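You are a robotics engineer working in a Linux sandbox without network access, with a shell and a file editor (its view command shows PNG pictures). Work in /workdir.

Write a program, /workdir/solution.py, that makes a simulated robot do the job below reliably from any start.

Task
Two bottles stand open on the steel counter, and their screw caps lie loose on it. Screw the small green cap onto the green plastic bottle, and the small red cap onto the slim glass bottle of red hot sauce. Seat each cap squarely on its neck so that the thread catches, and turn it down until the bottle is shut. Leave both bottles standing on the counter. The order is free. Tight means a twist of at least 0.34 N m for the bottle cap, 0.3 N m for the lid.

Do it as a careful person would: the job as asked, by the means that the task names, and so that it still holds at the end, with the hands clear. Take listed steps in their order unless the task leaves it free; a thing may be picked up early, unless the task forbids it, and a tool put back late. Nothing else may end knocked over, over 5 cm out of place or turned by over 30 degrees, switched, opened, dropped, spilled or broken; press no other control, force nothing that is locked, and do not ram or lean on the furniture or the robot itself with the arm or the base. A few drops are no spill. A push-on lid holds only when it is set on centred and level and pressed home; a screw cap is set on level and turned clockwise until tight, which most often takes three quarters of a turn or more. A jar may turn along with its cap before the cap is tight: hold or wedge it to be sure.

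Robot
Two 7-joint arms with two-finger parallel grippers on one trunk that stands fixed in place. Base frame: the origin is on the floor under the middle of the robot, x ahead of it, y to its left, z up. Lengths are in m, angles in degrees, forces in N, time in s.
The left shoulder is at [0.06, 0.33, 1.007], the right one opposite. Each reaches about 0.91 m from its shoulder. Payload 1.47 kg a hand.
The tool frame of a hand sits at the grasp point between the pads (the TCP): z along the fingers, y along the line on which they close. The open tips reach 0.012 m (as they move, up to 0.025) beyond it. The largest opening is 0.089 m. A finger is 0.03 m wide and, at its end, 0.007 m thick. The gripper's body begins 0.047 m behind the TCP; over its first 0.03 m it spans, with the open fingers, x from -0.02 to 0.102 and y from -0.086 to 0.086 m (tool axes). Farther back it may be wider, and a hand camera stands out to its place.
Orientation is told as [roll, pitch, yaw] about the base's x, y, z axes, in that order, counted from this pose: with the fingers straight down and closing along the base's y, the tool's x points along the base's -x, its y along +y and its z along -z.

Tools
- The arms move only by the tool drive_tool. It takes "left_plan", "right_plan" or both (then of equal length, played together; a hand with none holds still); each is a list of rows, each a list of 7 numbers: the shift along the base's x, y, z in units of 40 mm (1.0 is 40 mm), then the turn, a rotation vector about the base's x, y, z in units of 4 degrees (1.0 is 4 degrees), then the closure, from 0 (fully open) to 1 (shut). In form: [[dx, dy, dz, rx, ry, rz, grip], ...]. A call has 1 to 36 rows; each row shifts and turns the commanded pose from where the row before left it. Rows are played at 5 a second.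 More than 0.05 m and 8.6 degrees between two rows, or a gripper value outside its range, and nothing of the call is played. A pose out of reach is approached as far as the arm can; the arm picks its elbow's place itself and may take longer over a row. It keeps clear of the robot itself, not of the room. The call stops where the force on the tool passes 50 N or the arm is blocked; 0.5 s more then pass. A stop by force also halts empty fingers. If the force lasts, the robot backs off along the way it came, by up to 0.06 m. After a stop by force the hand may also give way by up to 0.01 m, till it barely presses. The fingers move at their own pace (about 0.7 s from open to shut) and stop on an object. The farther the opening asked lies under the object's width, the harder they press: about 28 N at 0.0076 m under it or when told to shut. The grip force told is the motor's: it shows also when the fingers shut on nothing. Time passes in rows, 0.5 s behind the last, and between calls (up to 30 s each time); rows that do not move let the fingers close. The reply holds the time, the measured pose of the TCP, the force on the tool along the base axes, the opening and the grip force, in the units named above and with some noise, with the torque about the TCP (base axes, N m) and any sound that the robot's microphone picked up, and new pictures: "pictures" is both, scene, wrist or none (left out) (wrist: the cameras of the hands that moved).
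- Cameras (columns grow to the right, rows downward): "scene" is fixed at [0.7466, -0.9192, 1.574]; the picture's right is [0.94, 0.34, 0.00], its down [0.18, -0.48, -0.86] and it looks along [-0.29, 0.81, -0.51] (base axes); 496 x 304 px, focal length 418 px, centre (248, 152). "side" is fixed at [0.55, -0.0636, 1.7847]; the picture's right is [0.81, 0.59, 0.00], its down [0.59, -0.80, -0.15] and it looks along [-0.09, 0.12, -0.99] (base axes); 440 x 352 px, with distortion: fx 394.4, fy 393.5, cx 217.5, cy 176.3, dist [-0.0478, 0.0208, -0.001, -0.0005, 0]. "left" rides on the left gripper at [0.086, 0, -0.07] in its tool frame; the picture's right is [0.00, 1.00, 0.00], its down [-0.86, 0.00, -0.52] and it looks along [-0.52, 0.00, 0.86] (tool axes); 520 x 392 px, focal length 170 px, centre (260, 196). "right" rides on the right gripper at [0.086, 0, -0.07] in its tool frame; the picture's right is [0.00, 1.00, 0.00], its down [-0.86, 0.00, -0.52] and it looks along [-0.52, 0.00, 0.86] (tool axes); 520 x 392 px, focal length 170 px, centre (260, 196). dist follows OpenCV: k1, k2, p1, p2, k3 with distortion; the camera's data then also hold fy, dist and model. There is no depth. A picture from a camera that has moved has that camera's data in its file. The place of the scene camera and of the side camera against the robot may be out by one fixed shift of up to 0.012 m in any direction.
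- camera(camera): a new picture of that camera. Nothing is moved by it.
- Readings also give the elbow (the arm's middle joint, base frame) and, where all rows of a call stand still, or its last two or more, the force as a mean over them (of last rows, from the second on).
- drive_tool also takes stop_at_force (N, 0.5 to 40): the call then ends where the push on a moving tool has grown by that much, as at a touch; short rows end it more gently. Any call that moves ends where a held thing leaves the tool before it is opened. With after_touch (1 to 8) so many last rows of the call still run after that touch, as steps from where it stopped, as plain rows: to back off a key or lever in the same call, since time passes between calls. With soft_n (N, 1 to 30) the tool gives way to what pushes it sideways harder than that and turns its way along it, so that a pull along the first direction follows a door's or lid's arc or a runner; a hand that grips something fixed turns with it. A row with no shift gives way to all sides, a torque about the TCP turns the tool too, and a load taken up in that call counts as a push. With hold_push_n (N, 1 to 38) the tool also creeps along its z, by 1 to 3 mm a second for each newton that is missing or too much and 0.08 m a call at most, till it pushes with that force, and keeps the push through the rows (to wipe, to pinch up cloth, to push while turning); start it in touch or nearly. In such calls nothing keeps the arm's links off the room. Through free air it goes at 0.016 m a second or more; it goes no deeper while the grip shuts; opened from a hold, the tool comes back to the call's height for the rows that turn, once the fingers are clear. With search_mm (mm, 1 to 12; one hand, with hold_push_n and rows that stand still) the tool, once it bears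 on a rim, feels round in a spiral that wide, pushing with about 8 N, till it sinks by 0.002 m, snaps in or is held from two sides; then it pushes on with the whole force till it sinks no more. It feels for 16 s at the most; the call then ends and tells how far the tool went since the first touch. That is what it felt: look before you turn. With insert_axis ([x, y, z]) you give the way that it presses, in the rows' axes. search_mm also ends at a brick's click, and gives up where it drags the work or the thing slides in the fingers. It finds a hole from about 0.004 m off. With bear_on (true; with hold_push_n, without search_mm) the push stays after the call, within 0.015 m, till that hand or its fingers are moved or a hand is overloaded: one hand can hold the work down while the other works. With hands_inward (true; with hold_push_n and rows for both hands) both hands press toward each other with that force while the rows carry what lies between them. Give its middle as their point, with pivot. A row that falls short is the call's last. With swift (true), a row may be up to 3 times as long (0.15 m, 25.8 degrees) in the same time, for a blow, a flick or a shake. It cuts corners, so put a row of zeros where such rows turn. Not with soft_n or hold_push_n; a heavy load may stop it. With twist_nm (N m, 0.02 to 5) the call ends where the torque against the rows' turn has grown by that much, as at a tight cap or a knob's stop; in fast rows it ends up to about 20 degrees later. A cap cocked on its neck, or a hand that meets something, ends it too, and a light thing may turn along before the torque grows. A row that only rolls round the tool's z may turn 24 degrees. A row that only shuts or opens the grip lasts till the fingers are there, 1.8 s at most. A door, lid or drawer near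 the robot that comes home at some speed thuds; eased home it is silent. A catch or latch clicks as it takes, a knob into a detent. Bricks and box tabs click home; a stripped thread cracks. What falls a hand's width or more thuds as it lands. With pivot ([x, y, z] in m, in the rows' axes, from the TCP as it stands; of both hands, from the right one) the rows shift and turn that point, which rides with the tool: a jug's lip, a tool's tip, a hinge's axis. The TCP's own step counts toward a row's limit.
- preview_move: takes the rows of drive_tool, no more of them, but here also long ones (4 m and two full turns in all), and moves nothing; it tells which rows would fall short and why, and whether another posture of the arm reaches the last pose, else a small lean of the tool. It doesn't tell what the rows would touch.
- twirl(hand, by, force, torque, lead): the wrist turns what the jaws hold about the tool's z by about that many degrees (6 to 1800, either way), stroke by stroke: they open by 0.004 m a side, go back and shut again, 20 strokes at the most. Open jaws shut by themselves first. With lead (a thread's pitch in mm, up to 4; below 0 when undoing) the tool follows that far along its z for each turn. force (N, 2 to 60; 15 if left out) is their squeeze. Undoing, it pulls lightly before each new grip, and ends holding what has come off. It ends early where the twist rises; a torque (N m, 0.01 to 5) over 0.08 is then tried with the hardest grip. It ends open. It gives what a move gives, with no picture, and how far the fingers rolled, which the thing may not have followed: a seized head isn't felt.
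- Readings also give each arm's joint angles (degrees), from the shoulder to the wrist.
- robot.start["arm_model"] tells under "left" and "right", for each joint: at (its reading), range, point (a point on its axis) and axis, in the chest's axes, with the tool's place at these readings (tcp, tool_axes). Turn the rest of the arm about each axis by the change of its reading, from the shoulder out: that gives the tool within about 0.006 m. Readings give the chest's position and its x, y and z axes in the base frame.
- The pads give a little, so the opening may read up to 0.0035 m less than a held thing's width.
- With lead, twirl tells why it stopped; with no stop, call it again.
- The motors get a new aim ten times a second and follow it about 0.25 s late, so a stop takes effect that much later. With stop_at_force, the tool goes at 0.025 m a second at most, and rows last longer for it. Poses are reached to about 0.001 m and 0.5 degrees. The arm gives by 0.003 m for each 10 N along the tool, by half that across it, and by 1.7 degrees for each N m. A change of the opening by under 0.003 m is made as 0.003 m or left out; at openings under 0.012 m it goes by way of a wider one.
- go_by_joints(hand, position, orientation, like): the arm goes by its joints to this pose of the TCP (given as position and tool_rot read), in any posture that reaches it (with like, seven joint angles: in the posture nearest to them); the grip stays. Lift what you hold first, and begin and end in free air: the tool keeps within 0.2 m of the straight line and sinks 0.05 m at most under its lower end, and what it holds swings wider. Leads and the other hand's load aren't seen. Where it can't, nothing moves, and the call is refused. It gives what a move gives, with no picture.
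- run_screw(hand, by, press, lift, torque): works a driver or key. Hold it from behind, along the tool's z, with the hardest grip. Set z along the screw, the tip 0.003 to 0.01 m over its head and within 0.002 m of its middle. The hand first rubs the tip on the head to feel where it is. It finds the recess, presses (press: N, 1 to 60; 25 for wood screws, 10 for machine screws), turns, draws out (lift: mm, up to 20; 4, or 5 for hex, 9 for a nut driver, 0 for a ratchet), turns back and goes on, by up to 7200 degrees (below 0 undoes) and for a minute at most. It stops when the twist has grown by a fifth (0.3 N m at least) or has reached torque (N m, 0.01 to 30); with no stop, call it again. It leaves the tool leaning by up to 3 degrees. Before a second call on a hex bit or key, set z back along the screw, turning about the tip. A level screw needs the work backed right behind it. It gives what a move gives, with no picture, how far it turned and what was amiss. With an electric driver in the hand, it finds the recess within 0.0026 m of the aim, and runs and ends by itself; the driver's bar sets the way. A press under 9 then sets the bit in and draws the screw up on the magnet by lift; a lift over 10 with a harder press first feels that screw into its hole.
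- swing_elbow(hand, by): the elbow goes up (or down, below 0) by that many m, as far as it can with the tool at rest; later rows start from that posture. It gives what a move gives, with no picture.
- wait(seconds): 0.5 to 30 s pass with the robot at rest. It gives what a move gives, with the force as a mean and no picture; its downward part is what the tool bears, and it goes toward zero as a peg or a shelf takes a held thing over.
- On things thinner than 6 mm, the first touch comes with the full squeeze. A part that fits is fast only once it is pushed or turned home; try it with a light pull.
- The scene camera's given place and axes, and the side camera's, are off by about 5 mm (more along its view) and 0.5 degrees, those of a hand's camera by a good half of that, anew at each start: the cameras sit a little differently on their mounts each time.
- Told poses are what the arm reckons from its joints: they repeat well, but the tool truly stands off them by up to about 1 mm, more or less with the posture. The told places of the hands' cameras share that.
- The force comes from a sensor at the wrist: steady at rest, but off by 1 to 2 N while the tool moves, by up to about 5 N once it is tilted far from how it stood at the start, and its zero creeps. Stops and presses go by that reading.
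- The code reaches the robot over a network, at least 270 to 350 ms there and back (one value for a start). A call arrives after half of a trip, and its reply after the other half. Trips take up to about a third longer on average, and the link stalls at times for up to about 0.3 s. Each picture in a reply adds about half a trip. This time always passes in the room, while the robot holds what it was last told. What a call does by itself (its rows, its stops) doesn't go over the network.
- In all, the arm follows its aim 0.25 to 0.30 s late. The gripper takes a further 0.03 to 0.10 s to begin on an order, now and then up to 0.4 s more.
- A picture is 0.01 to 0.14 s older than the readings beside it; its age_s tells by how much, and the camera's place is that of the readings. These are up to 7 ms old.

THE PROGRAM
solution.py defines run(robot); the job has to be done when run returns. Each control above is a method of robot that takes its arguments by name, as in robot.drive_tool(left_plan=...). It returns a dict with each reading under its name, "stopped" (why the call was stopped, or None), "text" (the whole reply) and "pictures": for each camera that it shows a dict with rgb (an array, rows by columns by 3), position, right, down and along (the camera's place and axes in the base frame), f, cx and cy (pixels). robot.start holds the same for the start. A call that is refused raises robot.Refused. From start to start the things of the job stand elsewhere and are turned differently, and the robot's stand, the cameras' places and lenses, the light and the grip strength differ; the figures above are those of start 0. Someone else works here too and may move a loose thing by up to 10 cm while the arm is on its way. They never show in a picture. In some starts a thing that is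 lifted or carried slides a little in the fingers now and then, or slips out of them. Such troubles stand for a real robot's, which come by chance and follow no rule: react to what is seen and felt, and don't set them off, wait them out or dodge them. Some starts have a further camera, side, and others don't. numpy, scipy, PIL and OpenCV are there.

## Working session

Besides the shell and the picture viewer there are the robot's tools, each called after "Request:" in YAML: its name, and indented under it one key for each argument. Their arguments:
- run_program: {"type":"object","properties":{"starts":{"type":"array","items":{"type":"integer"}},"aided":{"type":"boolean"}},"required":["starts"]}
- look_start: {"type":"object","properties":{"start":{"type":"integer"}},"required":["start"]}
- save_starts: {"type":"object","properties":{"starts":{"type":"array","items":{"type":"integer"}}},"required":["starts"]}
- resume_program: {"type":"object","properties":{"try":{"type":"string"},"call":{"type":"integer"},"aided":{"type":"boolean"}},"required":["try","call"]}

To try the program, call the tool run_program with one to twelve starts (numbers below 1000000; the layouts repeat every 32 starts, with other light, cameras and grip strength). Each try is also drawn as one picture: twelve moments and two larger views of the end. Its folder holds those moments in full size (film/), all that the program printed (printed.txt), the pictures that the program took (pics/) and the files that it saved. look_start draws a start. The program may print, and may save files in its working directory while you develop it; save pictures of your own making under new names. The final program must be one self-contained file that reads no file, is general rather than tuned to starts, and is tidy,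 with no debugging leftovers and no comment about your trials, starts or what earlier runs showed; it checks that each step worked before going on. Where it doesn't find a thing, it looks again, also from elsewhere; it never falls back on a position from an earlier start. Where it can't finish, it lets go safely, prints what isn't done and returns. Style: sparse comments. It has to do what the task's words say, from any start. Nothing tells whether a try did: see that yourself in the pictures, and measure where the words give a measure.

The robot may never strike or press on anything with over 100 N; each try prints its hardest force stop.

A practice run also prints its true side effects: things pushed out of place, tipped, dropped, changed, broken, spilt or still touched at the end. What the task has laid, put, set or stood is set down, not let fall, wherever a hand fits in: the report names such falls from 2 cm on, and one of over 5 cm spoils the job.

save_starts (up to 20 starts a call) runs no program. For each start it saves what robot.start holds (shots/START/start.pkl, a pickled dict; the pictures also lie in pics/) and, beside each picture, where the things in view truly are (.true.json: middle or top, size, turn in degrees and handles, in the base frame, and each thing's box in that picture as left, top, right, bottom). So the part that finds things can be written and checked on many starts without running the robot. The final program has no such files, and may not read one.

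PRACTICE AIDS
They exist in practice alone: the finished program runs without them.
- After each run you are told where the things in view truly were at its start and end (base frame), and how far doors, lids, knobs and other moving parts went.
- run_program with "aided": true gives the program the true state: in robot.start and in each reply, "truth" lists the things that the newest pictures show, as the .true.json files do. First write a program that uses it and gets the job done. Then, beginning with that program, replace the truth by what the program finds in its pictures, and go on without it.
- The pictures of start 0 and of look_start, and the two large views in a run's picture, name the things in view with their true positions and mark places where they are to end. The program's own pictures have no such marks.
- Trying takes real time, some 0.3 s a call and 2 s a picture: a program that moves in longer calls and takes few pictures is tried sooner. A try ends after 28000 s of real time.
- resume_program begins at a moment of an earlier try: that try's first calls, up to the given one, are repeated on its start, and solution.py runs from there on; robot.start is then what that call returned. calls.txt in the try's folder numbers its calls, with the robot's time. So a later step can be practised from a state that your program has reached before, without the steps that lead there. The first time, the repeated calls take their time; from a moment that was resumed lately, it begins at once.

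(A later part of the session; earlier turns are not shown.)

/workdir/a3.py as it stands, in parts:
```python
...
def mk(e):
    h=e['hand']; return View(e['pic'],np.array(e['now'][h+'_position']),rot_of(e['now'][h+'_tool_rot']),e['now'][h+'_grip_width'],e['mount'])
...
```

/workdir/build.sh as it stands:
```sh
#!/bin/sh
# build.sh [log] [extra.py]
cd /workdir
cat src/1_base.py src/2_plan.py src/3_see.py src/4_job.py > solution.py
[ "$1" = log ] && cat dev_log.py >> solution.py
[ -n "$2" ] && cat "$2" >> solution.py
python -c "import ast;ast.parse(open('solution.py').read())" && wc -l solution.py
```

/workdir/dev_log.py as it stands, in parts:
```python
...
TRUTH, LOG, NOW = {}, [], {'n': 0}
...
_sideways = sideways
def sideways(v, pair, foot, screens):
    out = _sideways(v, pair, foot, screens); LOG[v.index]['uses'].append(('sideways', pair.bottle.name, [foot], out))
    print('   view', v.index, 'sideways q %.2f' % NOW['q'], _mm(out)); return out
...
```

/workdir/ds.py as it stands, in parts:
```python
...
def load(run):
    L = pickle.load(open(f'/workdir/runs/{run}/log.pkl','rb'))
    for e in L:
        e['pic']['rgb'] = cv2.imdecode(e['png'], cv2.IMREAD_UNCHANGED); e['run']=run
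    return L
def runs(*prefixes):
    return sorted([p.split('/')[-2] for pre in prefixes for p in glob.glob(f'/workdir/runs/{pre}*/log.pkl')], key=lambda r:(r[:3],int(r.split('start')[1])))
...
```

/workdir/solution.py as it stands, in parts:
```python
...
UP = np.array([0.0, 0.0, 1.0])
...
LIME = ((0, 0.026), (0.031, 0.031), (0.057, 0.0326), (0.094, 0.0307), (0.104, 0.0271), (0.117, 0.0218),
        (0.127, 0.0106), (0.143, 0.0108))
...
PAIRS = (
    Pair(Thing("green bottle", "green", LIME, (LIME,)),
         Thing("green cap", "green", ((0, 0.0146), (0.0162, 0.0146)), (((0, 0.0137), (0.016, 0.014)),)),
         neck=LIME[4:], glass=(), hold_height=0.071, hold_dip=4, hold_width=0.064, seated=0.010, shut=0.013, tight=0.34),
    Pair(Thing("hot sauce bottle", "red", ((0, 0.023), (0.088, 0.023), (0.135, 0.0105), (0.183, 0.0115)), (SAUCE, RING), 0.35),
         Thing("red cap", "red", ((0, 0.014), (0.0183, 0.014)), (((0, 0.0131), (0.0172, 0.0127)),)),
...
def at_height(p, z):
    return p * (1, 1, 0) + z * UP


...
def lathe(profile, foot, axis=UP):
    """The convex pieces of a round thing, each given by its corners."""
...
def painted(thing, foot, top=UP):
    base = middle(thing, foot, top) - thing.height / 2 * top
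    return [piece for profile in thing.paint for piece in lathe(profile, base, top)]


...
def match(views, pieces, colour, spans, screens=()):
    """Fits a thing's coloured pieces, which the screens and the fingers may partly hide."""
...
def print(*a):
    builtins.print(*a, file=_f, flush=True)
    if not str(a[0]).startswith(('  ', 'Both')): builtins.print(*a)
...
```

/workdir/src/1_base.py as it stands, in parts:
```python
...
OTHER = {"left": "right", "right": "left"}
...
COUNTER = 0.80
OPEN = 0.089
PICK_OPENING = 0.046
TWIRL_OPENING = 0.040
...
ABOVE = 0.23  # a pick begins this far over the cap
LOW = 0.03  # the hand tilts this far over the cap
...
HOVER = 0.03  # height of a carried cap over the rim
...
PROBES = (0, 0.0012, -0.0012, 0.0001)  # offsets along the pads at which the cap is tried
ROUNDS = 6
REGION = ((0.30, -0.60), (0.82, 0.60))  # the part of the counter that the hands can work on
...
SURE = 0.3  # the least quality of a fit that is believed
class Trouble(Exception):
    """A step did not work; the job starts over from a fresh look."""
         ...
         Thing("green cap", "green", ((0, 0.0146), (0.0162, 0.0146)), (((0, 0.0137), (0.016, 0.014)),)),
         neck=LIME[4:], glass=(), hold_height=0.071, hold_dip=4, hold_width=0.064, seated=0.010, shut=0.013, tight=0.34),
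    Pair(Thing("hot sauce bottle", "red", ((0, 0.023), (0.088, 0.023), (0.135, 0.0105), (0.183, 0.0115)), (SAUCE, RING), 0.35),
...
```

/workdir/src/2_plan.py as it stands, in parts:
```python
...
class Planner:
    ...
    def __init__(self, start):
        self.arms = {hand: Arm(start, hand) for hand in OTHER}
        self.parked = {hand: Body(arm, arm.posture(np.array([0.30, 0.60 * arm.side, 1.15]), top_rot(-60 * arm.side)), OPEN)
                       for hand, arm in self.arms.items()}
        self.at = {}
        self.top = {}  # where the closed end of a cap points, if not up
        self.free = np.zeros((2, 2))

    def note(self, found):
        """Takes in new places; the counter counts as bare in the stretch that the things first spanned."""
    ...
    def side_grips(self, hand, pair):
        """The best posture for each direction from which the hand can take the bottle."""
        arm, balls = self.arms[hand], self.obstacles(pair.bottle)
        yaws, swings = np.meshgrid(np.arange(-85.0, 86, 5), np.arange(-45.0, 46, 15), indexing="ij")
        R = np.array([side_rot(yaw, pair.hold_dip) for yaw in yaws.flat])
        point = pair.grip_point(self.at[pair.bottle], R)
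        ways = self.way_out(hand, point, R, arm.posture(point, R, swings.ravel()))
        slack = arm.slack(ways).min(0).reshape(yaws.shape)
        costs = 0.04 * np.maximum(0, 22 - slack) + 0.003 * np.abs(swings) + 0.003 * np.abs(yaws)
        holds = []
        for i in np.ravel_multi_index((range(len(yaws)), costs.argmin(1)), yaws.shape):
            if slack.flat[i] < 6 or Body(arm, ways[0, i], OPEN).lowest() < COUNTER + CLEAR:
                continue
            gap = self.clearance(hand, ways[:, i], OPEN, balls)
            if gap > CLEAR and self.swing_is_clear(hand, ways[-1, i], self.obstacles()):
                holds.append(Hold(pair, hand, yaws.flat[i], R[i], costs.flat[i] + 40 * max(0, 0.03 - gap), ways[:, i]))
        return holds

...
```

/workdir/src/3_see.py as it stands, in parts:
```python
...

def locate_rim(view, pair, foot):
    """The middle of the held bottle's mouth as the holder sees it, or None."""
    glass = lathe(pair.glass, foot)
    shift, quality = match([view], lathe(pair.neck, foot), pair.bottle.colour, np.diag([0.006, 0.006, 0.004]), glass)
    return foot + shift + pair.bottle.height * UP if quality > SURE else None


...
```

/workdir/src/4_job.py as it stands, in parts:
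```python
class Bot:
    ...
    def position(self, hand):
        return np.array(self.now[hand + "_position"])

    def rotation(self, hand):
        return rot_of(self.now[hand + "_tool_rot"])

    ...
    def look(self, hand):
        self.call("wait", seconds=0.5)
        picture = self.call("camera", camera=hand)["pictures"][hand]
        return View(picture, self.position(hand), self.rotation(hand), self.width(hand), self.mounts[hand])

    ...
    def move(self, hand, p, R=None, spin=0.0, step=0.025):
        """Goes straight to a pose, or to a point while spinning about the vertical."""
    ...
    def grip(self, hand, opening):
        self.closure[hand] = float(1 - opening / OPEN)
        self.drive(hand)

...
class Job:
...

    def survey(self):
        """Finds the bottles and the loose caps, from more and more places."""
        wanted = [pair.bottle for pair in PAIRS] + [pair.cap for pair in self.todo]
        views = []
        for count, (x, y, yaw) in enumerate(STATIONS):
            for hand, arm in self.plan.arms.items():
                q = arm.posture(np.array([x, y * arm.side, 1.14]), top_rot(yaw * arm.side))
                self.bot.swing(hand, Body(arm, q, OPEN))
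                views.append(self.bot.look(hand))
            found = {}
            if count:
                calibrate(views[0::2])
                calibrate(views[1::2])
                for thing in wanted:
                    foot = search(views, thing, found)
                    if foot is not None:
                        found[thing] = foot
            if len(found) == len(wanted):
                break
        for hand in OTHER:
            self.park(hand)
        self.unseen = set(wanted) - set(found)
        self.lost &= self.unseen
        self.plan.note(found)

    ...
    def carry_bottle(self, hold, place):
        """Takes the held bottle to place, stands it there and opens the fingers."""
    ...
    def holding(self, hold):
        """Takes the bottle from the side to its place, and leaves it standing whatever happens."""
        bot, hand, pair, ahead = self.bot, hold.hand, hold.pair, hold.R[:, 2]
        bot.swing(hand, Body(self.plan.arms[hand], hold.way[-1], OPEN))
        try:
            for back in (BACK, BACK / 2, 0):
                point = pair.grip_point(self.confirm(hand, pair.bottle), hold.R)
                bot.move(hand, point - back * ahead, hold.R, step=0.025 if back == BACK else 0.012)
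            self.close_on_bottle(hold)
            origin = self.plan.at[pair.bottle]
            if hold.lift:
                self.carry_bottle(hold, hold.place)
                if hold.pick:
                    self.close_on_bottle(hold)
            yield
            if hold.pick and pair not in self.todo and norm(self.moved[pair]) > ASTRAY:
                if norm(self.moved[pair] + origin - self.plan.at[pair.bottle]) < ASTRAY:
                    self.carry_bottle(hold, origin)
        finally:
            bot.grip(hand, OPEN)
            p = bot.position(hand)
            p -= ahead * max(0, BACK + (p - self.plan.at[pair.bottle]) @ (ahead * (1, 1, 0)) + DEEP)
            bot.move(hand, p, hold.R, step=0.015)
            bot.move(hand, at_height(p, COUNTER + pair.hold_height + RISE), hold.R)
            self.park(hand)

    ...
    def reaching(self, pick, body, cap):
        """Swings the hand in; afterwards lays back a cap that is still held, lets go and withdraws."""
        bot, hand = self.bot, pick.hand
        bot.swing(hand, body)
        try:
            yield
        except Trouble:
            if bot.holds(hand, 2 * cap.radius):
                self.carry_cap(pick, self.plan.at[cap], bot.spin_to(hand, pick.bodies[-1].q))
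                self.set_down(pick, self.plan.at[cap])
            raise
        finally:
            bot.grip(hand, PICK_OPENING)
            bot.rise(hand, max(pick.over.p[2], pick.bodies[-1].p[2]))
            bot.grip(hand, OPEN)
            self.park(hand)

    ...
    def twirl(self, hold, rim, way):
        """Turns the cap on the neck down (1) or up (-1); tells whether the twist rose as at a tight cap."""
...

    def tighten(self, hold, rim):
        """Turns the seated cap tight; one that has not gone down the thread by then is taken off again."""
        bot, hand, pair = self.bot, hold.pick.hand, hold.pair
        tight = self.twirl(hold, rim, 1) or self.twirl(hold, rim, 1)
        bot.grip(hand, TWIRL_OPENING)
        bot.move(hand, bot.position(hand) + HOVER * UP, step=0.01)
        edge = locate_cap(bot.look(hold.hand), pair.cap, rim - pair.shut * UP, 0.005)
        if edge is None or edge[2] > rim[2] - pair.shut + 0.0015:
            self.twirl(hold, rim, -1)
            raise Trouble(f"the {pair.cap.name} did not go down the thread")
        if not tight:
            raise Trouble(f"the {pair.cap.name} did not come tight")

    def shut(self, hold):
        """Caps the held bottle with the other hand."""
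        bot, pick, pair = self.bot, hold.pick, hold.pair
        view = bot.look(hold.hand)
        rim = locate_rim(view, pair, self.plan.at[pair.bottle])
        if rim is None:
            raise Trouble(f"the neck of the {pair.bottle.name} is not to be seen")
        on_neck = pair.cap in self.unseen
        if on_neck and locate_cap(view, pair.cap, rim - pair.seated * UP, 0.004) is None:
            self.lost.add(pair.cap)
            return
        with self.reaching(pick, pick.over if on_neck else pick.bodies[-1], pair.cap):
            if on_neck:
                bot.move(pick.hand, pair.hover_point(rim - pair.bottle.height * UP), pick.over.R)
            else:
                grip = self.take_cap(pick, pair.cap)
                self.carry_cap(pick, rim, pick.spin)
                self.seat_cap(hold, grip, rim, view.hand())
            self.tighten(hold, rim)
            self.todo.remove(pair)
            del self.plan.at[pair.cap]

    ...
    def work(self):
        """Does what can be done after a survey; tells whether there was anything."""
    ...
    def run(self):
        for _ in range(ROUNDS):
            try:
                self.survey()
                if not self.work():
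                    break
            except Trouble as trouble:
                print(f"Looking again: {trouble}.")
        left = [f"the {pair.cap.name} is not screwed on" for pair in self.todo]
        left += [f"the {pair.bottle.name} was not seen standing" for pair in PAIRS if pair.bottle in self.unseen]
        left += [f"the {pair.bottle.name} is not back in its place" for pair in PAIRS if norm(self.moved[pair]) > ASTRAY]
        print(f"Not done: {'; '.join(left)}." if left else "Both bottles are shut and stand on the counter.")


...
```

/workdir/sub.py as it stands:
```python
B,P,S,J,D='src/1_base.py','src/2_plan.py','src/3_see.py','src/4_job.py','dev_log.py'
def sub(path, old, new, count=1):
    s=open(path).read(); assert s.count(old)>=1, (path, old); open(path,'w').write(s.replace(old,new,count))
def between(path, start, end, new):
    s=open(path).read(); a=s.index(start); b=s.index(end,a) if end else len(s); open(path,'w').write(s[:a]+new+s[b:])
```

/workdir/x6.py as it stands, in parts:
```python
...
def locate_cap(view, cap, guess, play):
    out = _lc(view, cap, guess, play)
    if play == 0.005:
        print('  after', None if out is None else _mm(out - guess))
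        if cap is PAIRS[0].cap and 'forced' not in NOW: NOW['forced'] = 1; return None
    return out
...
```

```bash
cd /workdir; grep -h "text" runs/029_start32/dev.txt | head -2 | cut -c1-1400; for s in 32 34 35 37 38; do echo == $s; grep -v "text\|search \|locate \|sideways\|settle\|locate_cap" runs/029_start$s/dev.txt | sed 's/  */ /g; s/the twist at the wrist rose to the torque asked for/T/' | cut -c1-190; done
```

```text
   text time_s: 140.5 | left_position: [0.5542, -0.0756, 0.8714] | left_tool_rot: [-1.6, 86.0, 173.7] | left_wrist_force: [1.1, 0.9, -2.2] | left_mean force: [1.44, 1.26, -2.05] | left_torque: [-0.18, -0.34, -0.14] | left_grip_width: 0.0636 | left_grip_force: 27.4 | left_joint angles: [33.7, 35.8, 22.3, 118.8, -131.2, 77.0, 150.8] | left_elbow: [0.2239, 0.196, 1.216] | right_position: [0.5596, -0.0749, 0.9578] | right_tool_rot: [0.5, 0.6, 148.7] | right_wrist_force: [-0.2, 0.4, -0.3] | right_mean force: [-0.06, 0.4, -0.29] | right_torque: [-0.06, -0.03, 0.0] | right_grip_width: 0.0437 | right_grip_force: 0.0 | right_joint angles: [23.1, 18.1, 4.9, 95.3, -2.5, 66.8, 60.0] | right_elbow: [0.188, -0.271, 1.269] | chest position: [-0.0002, -0.0, 1.007] | chest axes: [[1.0, 0.0, 0.0], [0.0, 1.0, 0.0], [0.0, 0.0, 1.0]] | fingers rolled: 259.0 | strokes: 4 | stopped: the twist at the wrist rose to the torque asked for
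   text time_s: 172.6 | left_position: [0.554, -0.0755, 0.8714] | left_tool_rot: [-2.7, 86.1, 172.6] | left_wrist_force: [1.6, 2.0, -2.9] | left_torque: [-0.14, -0.39, -0.17] | left_grip_width: 0.0636 | left_grip_force: 27.3 | left_joint angles: [33.8, 35.8, 22.3, 118.8, -131.2, 77.0, 150.8] | left_elbow: [0.2239, 0.196, 1.216] | right_position: [0.5585, -0.0756, 0.9705] | right_tool_rot: [-0.2, 0.3, 38.2] | right_wrist_force: [-0.2, 0.1, -0.3] | right_torque: [-0.01, -0.04, 0.0] | right_grip_width: 0.0288 | right_grip_force: 28.2 | right_joint angles: [-18.4, 27.5, 56.8, 93.2, -24.2, 72.7, -175.3] | right_elbow: [0.227, -0.339, 1.2538] | chest position: [-0.0002, -0.0, 1.007] | chest axes: [[1.0, 0.0, 0.0], [0.0, 1.0, 0.0], [0.0, 0.0, 1.0]] | fingers rolled: -430.0 | strokes: 3 | stopped: it has come off its thread and is still held
== 32
 step 14 green cap left -5.0 [0. 0. 0.] lift 0.0 True
 view 8 call 30 locate_rim green bottle q 0.55 [-0.5 -0.1 -0.5]
 tilt green cap 15
 lower 40 right 37.0 went 29.4 True
 sight grip [-7.8 -0. 27.2] cap-reckoned [ 0. -0. 1.4] point-rim [ 7.3 -0.9 -28.7]
 lower 63 right 20.0 went 15.1 True
 twirl 720 T 259.0 w 0.0437 z 0.9578 {'green cap': (0.938, 0), 'red cap': (0.809, 0)}
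 after [ 0.1 0.9 -0.3]
 twirl -720 it has come off its thread and is still held -430.0 w 0.0288 z 0.9705 {'green cap': (0.948, 2), 'red cap': (0.809, 0)}
 lower 78 right 34.0 went 29.7 True
Looking again: the green cap did not go down the thread.
 step 118 green cap left -5.0 [0. 0. 0.] lift 0.0 True
 view 29 call 134 locate_rim green bottle q 0.28 None
Looking again: the neck of the green bottle is not to be seen.
 step 170 green cap left -5.0 [0. 0. 0.] lift 0.0 True
 view 44 call 186 locate_rim green bottle q 0.29 None
Looking again: the neck of the green bottle is not to be seen.
 step 222 green cap left -5.0 [0. 0. 0.] lift 0.0 True
 view 59 call 238 locate_rim green bottle q 0.30 [ 0.3 0.6 -1.9]
 twirl 720 T 259.0 w 0.0439 z 0.958 {'green cap': (0.939, 0), 'red cap': (0.809, 0)}
 after [-0.1 -0.6 -0.2]
 step 255 red cap right 10.0 [-0.025 -0.075 0. ] lift 0.004 True
 lower 272 right 8.0 went 5.4 True
 view 66 call 279 locate_rim hot sauce bottle q 0.85 [ 0.5 -0.1 -0.6]
 tilt red cap 11
 lower 289 left 37.0 went 30.4 True
 sight grip [-4.9 0. 27. ] cap-reckoned [0. 0.2 0. ] point-rim [ 5.6 0.6 -27. ]
 lower 308 left 21.5 went 14.5 True
 twirl 720 T 251.0 w 0.0415 z 0.9966 {'green cap': (0.938, 0), 'red cap': (0.978, 0)}
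 after [-0.1 0.4 -0.2]
 lower 322 right 8.0 went 4.5 True
Both bottles are shut and stand on the counter.
 end t 710.5 calls 327 pics 73
== 34
 step 14 green cap left 0.0 [0. 0. 0.] lift 0.0 True
 view 8 call 30 locate_rim green bottle q 0.51 [ 0.5 -0.7 0.5]
 tilt green cap 15
 lower 40 right 37.0 went 29.6 True
 sight grip [-6.8 0. 27.6] cap-reckoned [0. 0. 0.1] point-rim [ 6.7 2.2 -27.6]
 lower 61 right 20.0 went 14.1 True
 twirl 720 T 259.0 w 0.0428 z 0.9576 {'red cap': (0.809, 0), 'green cap': (0.938, 0)}
 after [ 0. 0.6 -0.4]
 twirl -720 it has come off its thread and is still held -390.0 w 0.0288 z 0.969 {'red cap': (0.809, 0), 'green cap': (0.946, 2)}
 lower 76 right 34.0 went 29.0 True
Looking again: the green cap did not go down the thread.
 step 116 green cap left 0.0 [0. 0. 0.] lift 0.0 True
 view 29 call 132 locate_rim green bottle q 0.32 [-0.1 -1.3 -3.6]
 twirl 720 T 249.0 w 0.044 z 0.9578 {'red cap': (0.809, 0), 'green cap': (0.938, 0)}
 after [-0. 0.2 1. ]
 step 149 red cap right 5.0 [ 0. -0.05 0. ] lift 0.004 True
 lower 167 right 8.0 went 5.1 True
 view 36 call 174 locate_rim hot sauce bottle q 0.84 [ 0.8 0.1 -0.3]
 tilt red cap 11
 lower 184 left 37.0 went 30.1 True
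 sight grip [-5.4 -0. 27.1] cap-reckoned [-0. 0.2 1. ] point-rim [ 6. -0.1 -28.1]
 lower 201 left 21.5 went 15.1 True
 twirl 720 T 258.0 w 0.0416 z 0.9963 {'red cap': (0.978, 0), 'green cap': (0.938, 0)}
 after [ 0.1 -0.8 -0. ]
 lower 215 right 8.0 went 5.0 True
Both bottles are shut and stand on the counter.
 end t 522.8 calls 234 pics 47
== 35
 step 14 red cap right -55.0 [0. 0. 0.] lift 0.0 True
 view 8 call 30 locate_rim hot sauce bottle q 0.82 [-0.8 -1. -1.9]
 tilt red cap 7
 lower 40 left 37.0 went 29.9 True
 [stop] call 48 t 92.4 drive_tool what the hand held has slipped out [0.4397 0.0651 1.0435] [ 0.3987 -0.0839 0.8891]
Looking again: what the hand held has slipped out.
 step 70 red cap left 5.0 [0. 0. 0.] lift 0.0 True
 view 20 call 86 locate_rim hot sauce bottle q 0.82 [ 0.4 0.3 -1.2]
 view 22 attitude red cap [0. 0. 1.] -> [-0.309 0.9511 0. ] true tilt 90
Looking again: the red cap has turned over.
 shift 116 red cap right from [ 0.6118 -0.2388 0.8 ] [-0.309 0.9511 0. ] -72.00000000000001 0 to [ 0.5118 -0.3388 0.8 ] [-0. 0.5736 0.8192] -90 55 height 0.883
 view 28 attitude red cap [-0.309 0.9511 0. ] -> [-0.309 0.9511 0. ] true tilt 90
 lower 128 right 37.0 went 24.0 True
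 lower 135 right 34.0 went 25.6 True
 step 155 red cap left 5.0 [0. 0. 0.] lift 0.0 True
 view 38 call 171 locate_rim hot sauce bottle q 0.80 [-0.3 -0.2 -1.7]
 view 40 attitude red cap [0. 0. 1.] -> [0. 0. 1.] true tilt 0
 lower 183 right 37.0 went 28.5 True
 [stop] call 188 t 359.9 drive_tool what the hand held has slipped out [ 0.3962 -0.0901 0.8891] [ 0.5115 -0.3271 0.9795]
Looking again: what the hand held has slipped out.
Not done: the green cap is not screwed on; the red cap is not screwed on.
 end t 377.9 calls 196 pics 43
== 37
 step 14 green cap left 0.0 [0. 0. 0.] lift 0.0 True
 view 8 call 30 locate_rim green bottle q 0.53 [ 0.4 -0.4 0.1]
 tilt green cap -9
 lower 40 right 37.0 went 29.8 True
 [stop] call 45 t 87.7 drive_tool what the hand held has slipped out [ 0.5292 -0.08 0.8711] [ 0.5292 -0.23 0.8565]
Looking again: what the hand held has slipped out.
 step 69 green cap left 0.0 [0. 0. 0.] lift 0.0 True
 view 20 call 85 locate_rim green bottle q 0.55 [ 0.3 -0.9 -0. ]
 view 22 attitude green cap [0. 0. 1.] -> [0. 0. 1.] true tilt 0
 lower 97 right 37.0 went 29.0 True
 sight grip [ 0.5 -0. 24.8] cap-reckoned [-0. 0.1 -3.3] point-rim [ -1.4 1.6 -21.5]
 lower 113 right 20.0 went 4.5 True
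 sight grip [ 0.5 -0. 24.8] cap-reckoned [ 0. -0.2 -5.6] point-rim [ -1.5 1.3 -19.2]
 lower 123 right 20.0 went 13.6 True
 twirl 720 T 263.0 w 0.0428 z 0.9584 {'red cap': (0.809, 0), 'green cap': (0.938, 0)}
 after [-0. 0.8 -0.9]
 twirl -720 it has come off its thread and is still held -400.0 w 0.0288 z 0.9702 {'red cap': (0.809, 0), 'green cap': (0.947, 1)}
 lower 138 right 34.0 went 29.7 True
Looking again: the green cap did not go down the thread.
 step 178 green cap left 0.0 [0. 0. 0.] lift 0.0 True
 view 44 call 194 locate_rim green bottle q 0.31 [ 0.2 -0.5 -2.5]
 twirl 720 T 258.0 w 0.0428 z 0.9584 {'red cap': (0.809, 0), 'green cap': (0.938, 0)}
 after [0. 0. 0.2]
 step 211 red cap right 10.0 [-0.025 -0.075 0. ] lift 0.004 True
 lower 228 right 8.0 went 5.4 True
 view 51 call 235 locate_rim hot sauce bottle q 0.83 [-0.8 -1.1 -0.7]
 tilt red cap 22
 lower 245 left 37.0 went 30.0 True
 [stop] call 252 t 541.2 drive_tool what the hand held has slipped out [0.5289 0.2304 0.9837] [0.6012 0.0768 0.8885]
Looking again: what the hand held has slipped out.
 step 274 red cap right -5.0 [-0.05 -0.05 0. ] lift 0.004 True
 lower 291 right 8.0 went 4.0 True
 view 64 call 298 locate_rim hot sauce bottle q 0.81 [-1.2 -2.1 -0.5]
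 view 66 attitude red cap [0. 0. 1.] -> [-0.809 -0.5878 -0. ] true tilt 90
Looking again: the red cap has turned over.
Not done: the red cap is not screwed on; the hot sauce bottle is not back in its place.
 end t 656.7 calls 314 pics 67
== 38
 step 14 red cap right -40.0 [0. 0. 0.] lift 0.0 True
 view 8 call 30 locate_rim hot sauce bottle q 0.82 [-0.1 -0.4 -0.5]
 tilt red cap 11
 lower 40 left 37.0 went 30.2 True
 sight grip [-5.6 0. 27.1] cap-reckoned [ 0. -0.1 -6.6] point-rim [ 5.7 -0.3 -20.5]
 lower 63 left 21.5 went 14.4 True
 twirl 720 T 247.0 w 0.0413 z 0.9968 {'red cap': (0.978, 0), 'green cap': (0.808, 0)}
 after [ 0.1 0.2 -0.4]
 step 78 green cap left -85.0 [0. 0. 0.] lift 0.0 True
 view 19 call 94 locate_rim green bottle q 0.54 [0.5 0. 0.4]
 tilt green cap 15
 lower 104 right 37.0 went 30.3 True
 sight grip [-7.2 -0. 26.7] cap-reckoned [ 0. -0.1 0.7] point-rim [ 7. -1.1 -27.5]
 lower 123 right 20.0 went 3.7 True
 sight grip [-7.2 -0. 26.7] cap-reckoned [-0. -0.1 0.6] point-rim [ 7.1 -0.9 -27.4]
 lower 138 right 20.0 went 13.0 True
 twirl 720 T 246.0 w 0.0436 z 0.958 {'red cap': (0.978, 0), 'green cap': (0.938, 0)}
 after [-0.4 -0. -0.4]
 twirl -720 it has come off its thread and is still held -320.0 w 0.0288 z 0.9699 {'red cap': (0.978, 0), 'green cap': (0.946, 1)}
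 lower 154 right 34.0 went 29.7 True
Looking again: the green cap did not go down the thread.
 step 194 green cap left -85.0 [0. 0. 0.] lift 0.0 True
 view 42 call 210 locate_rim green bottle q 0.34 [-0.5 -0.4 -0.4]
 twirl 720 T 297.0 w 0.044 z 0.9587 {'red cap': (0.978, 0), 'green cap': (0.938, 0)}
 after [-0.4 -0. 0.1]
Both bottles are shut and stand on the counter.
 end t 551.5 calls 241 pics 48
```

```bash
cd /workdir; export OMP_NUM_THREADS=1; ./build.sh; cat > a14.py <<'EOF'
import ds
from solution import *
from a3 import mk
for run,i in (('029_start32',8),('029_start32',29),('029_start32',44),('029_start32',59),('029_start34',8),('029_start34',29),('029_start37',8),('029_start37',44),('029_start38',19),('029_start38',42)):
    L=ds.load(run); e=L[i]; v=mk(e); u=e['uses'][0]; pair=PAIRS[0]; foot=u[2][0]
    true=at_height(np.array(e['truth']['green bottle']['centre']),0.8); res=[]
    capf=foot+(pair.bottle.height-pair.seated)*UP
    S=np.diag([0.006,0.006,0.004])
    for pieces,scr in ((lathe(pair.neck,foot),[]),(lathe(pair.neck,foot),lathe(((-0.004,0.018),(0.02,0.018)),capf)),(lathe(pair.neck,foot)+painted(pair.cap,capf),[]),(lathe(LIME[2:],foot),lathe(((-0.004,0.018),(0.02,0.018)),capf))):
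        s,q=match([v],pieces,'green',S,scr); res.append('%.2f %s'%(q,(1000*(foot+s-true)).round(1)))
    print(run,i,res, e['truth']['green cap']['centre'][2])
EOF
python a14.py
```

```text
1176 solution.py
029_start32 8 ['0.55 [-0.5  0.1  0. ]', '0.42 [-6.4  0.6 -0.6]', '0.22 [ 4.6  2.1 -3.8]', '0.49 [-0.6  0.1  0.1]'] 0.808
029_start32 29 ['0.28 [-1.9  0.2  0.1]', '0.43 [-5.6  0.6 -0.9]', '0.52 [-2.6  0.3 -0.1]', '0.48 [-1.3  0.1 -0.2]'] 0.941
029_start32 44 ['0.29 [-4.4 -0.3 -0.9]', '0.43 [-6.  -0.2 -0.8]', '0.51 [-2.9 -0.4 -0.2]', '0.46 [-1.9 -0.8 -1.2]'] 0.941
029_start32 59 ['0.30 [-1.9 -0.4 -0.1]', '0.43 [-5.3 -0.2 -1. ]', '0.53 [-2.9 -0.3 -0.2]', '0.49 [-0.8 -0.7 -0.3]'] 0.941
029_start34 8 ['0.51 [ 0.5  0.7 -0. ]', '0.42 [-0.6  0.7  0.4]', '0.26 [-0.7  0.7  0.4]', '0.58 [-0.4  0.6  0.3]'] 0.808
029_start34 29 ['0.32 [-3.6  1.3 -0.3]', '0.40 [-0.4  1.3  0.3]', '0.54 [-1.4  1.4  0.1]', '0.58 [0.1 1.3 0.1]'] 0.941
029_start37 8 ['0.53 [ 0.2  0.6 -0.3]', '0.42 [-5.8  0.8 -0.6]', '0.24 [ 6.4  2.4 -3.7]', '0.61 [-0.4  0.7 -0.1]'] 0.808
029_start37 44 ['0.31 [-2.3  0.6 -0.3]', '0.45 [-6.9  0.6 -0.9]', '0.53 [-2.6  0.4 -0.6]', '0.57 [-0.8  0.6 -0.4]'] 0.941
029_start38 19 ['0.54 [-0.2 -0.4  0. ]', '0.42 [-0.3  0.4 -0.1]', '0.27 [-0.2  0.1  0. ]', '0.61 [-0.3  0.1 -0.2]'] 0.808
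029_start38 42 ['0.34 [0.2 0.6 0.3]', '0.42 [0.1 0.3 0. ]', '0.55 [-0.2  0.7  0.3]', '0.61 [ 0.1  0.6 -0.1]'] 0.941
```

```bash
cd /workdir; export OMP_NUM_THREADS=1; cat > a14.py <<'EOF'
import ds
from solution import *
from a3 import mk
S=np.diag([0.006,0.006,0.004]); pair=PAIRS[0]
for run in ds.runs('028','029'):
  L=ds.load(run)
  for i,e in enumerate(L):
    if not e['uses'] or e['uses'][0][:2]!=('locate_rim','green bottle'): continue
    v=mk(e); u=e['uses'][0]; foot=u[2][0]; capped=e['truth']['green cap']['centre'][2]>0.9
    true=at_height(np.array(e['truth']['green bottle']['centre']),0.8); res=[]
    scr=capped*lathe(pair.cap.profile,foot+(pair.bottle.height-pair.shut)*UP)
    for prof in (LIME[4:],LIME[3:],LIME[2:]):
        s,q=match([v],lathe(prof,foot),'green',S,scr); res.append('%.2f %s'%(q,(1000*(foot+s-true)@v.R).round(1)))
    print(run,i,capped,res)
EOF
python a14.py
```

```text
028_start25 9 False ['0.52 [-0.3 -1.4  2. ]', '0.56 [-0.2 -1.4  1.1]', '0.62 [-0.3 -1.4  1.4]']
028_start27 29 False ['0.52 [ 0.3 -0.5  0.4]', '0.54 [ 0.4 -0.5 -0. ]', '0.63 [ 0.3 -0.5  0.3]']
028_start28 8 False ['0.53 [-0.1 -0.1  1. ]', '0.55 [-0.1 -0.1  1.1]', '0.61 [-0.1 -0.1  1.2]']
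028_start29 23 False ['0.53 [-0.4 -0.6  1.4]', '0.55 [-0.3 -0.6  1. ]', '0.61 [-0.4 -0.7  1.4]']
028_start30 20 False ['0.55 [ 0.5 -0.2 -0.1]', '0.58 [ 0.8 -0.3 -1.7]', '0.65 [ 0.6 -0.3 -0.9]']
028_start31 34 False ['0.55 [-0.1 -0.3  0.9]', '0.58 [-0.1 -0.4  0.3]', '0.66 [-0.1 -0.4  0.2]']
028_start32 8 False ['0.55 [-0.1 -0.2 -0.4]', '0.57 [-0.1 -0.2 -0.4]', '0.60 [-0.2 -0.2 -0.3]']
028_start33 8 False ['0.50 [-1.2 -0.4 -0.1]', '0.53 [-1.2 -0.4 -0.5]', '0.59 [-1.1 -0.5 -0.9]']
028_start34 8 False ['0.51 [-0.  -1.2  0.6]', '0.54 [ 0.  -1.2  0.6]', '0.60 [-0.  -1.2  0.3]']
028_start35 19 False ['0.53 [-0.7  0.7  0.6]', '0.56 [-0.6  0.7  0.2]', '0.66 [-0.6  0.7  0.5]']
028_start36 40 False ['0.55 [-0.2  0.1 -0.3]', '0.58 [-0.2  0.2 -1.1]', '0.58 [-0.2  0.2 -0.8]']
028_start37 8 False ['0.52 [-0.1 -0.5 -0.4]', '0.55 [-0.1 -0.5 -0.3]', '0.63 [-0.1 -0.5 -0.3]']
029_start32 8 False ['0.55 [-0.  -0.1 -0.5]', '0.57 [ 0.  -0.1 -0.6]', '0.60 [-0.  -0.  -0.3]']
029_start32 29 True ['0.45 [-1.1 -0.1 -5.3]', '0.54 [-1.2 -0.1 -6. ]', '0.48 [-0.5  0.1 -1.1]']
029_start32 44 True ['0.44 [-1.2  0.7 -5.9]', '0.54 [-1.   0.7 -5.8]', '0.47 [-1.4  1.  -1.9]']
029_start32 59 True ['0.45 [-1.3  0.6 -5.2]', '0.55 [-1.2  0.6 -6. ]', '0.49 [-0.5  0.7 -1. ]']
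029_start34 8 False ['0.51 [ 0.  -0.7  0.5]', '0.55 [ 0.1 -0.7  0.4]', '0.60 [ 0.1 -0.6  0. ]']
029_start34 29 True ['0.41 [ 0.2 -1.4 -0.3]', '0.47 [-0.5 -1.3 -7.5]', '0.57 [ 0.2 -1.4 -0.1]']
029_start37 8 False ['0.53 [-0.3 -0.6  0.3]', '0.56 [-0.2 -0.6 -0.3]', '0.64 [-0.3 -0.6 -0. ]']
029_start37 20 False ['0.54 [-0.4 -1.   0.3]', '0.57 [-0.4 -1.   0.3]', '0.64 [-0.4 -1.   0.3]']
029_start37 44 True ['0.46 [-1.3 -0.6 -6.8]', '0.51 [-1.2 -0.6 -6.2]', '0.57 [-0.6 -0.6 -1.2]']
029_start38 19 False ['0.54 [0.  0.2 0.4]', '0.58 [0.1 0.2 0.4]', '0.65 [-0.   0.2  0.3]']
029_start38 42 True ['0.45 [ 0.1 -0.1 -0.2]', '0.52 [ 0.1 -0.1 -0.5]', '0.61 [-0.2 -0.  -0. ]']
```

```bash
cd /workdir; cat > /tmp/e.py <<'EOF'
import sys; sys.path.insert(0,'/workdir')
from sub import *
sub(B,'neck=LIME[4:]','neck=LIME[2:]')
sub(B,'ROUNDS = 6','ROUNDS = 24')
between(S,'def locate_rim(','def sideways(','''def locate_rim(view, pair, foot, capped):
    """The middle of the held bottle's mouth as the holder sees it, or None."""
    screens = lathe(pair.glass, foot) + capped * lathe(pair.cap.profile, foot + (pair.bottle.height - pair.shut) * UP)
    shift, quality = match([view], lathe(pair.neck, foot), pair.bottle.colour, np.diag([0.006, 0.006, 0.004]), screens)
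    return foot + shift + pair.bottle.height * UP if quality > SURE else None


''')
between(J,'    def tighten(self','        if on_neck and locate_cap','''    def tighten(self, hold, rim):
        """Turns the seated cap tight; one that has not gone down the thread by then is undone again."""
        bot, hand, pair = self.bot, hold.pick.hand, hold.pair
        for _ in range(3):
            tight = self.twirl(hold, rim, 1)
            bot.grip(hand, TWIRL_OPENING)
            bot.move(hand, bot.position(hand) + HOVER * UP, step=0.01)
            edge = locate_cap(bot.look(hold.hand), pair.cap, rim - pair.shut * UP, 0.005)
            if edge is None or edge[2] > rim[2] - pair.shut + 0.0015:
                self.twirl(hold, rim, -1)
            elif tight:
                return
        if bot.holds(hand, 2 * pair.cap.radius):
            bot.grip(hand, 0)
        raise Trouble(f"the {pair.cap.name} did not come tight")

    def shut(self, hold):
        """Caps the held bottle with the other hand; a cap that is not on the counter may be on the neck."""
        bot, pick, pair = self.bot, hold.pick, hold.pair
        view, on_neck = bot.look(hold.hand), pair.cap in self.unseen
        rim = locate_rim(view, pair, self.plan.at[pair.bottle], on_neck)
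        if rim is None:
            raise Trouble(f"the neck of the {pair.bottle.name} is not to be seen")
''')
sub(J,'''        except Trouble:
            if bot.holds''','''        except Exception:
            if bot.holds''')
sub(J,'''            yield
            if hold.pick and pair not in self.todo''','''            yield
            if hold.pick and pair not in self.todo''')
sub(J,'''                    self.carry_bottle(hold, origin)
        finally:''','''                    self.carry_bottle(hold, origin)
        except Trouble:
            self.plan.failed.append((pair, hand, hold.yaw))
            raise
        finally:''')
sub(P,'''        self.free = np.zeros((2, 2))
''','''        self.free = np.zeros((2, 2))
        self.failed = []  # side grips that ended in trouble
''')
sub(P,'''        holds = []
        for i in np.ravel''','''        costs += 0.3 * sum(np.abs(yaws - yaw) < 12 for *grip, yaw in self.failed if grip == [pair, hand])
        holds = []
        for i in np.ravel''')
sub(J,'''    def survey(self):''','''    def withdraw(self):
        """Opens the hands and takes them up into free air, the upper one first."""
        for hand in sorted(OTHER, key=lambda hand: -self.bot.position(hand)[2]):
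            if self.bot.position(hand)[2] < COUNTER + ABOVE:
                self.bot.grip(hand, OPEN)
                self.bot.move(hand, at_height(self.bot.position(hand), COUNTER + ABOVE + LOW))

    def survey(self):''')
sub(J,'''            try:
                self.survey()
                if not self.work():
                    break
            except Trouble as trouble:''','''            try:
                self.withdraw()
                self.survey()
                if not self.work():
                    break
            except (Trouble, ValueError, cv2.error) as trouble:''')
EOF
python /tmp/e.py; cat > x7.py <<'EOF'
_carry = Job.carry_cap
def carry(self, pick, goal, spin):
    bot, hand = self.bot, pick.hand
    cap = min((p.cap for p in self.todo), key=lambda c: norm((self.plan.at[c] - bot.position(hand))[:2]))
    if ('D', cap) in NOW: return _carry(self, pick, goal, spin)
    NOW['D', cap] = 1
    rng = np.random.default_rng(int(abs(bot.position(hand).sum()) * 1e6)); u = rng.uniform(0.1, 1)
    p = bot.position(hand)
    bot.move(hand, at_height(p, p[2] + min(1, 2 * u) * (pick.height - p[2])))
    if u > 0.5: bot.move(hand, at_height(p + (2 * u - 1) * 0.8 * (goal - p), pick.height), spin=spin * (2 * u - 1) * 0.8)
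    bot.move(hand, bot.position(hand), bot.rotation(hand) @ Rotation.from_rotvec([0, rng.uniform(0, 22), 0], degrees=True).as_matrix())
    bot.grip(hand, PICK_OPENING); print('  drop', cap.name, 'u %.2f' % u, bot.position(hand))
    raise Trouble('injected drop')
Job.carry_cap = carry
_survey = Job.survey
def survey(self):
    _survey(self); print('  survey', NOW['n'], [t.name for t in self.unseen], {p.cap.name: (TRUTH[p.cap]['centre'], TRUTH[p.cap].get('tilt')) for p in self.todo})
Job.survey = survey
ROUNDS = 14
EOF
./build.sh log x7.py
```

```text
1291 solution.py
```

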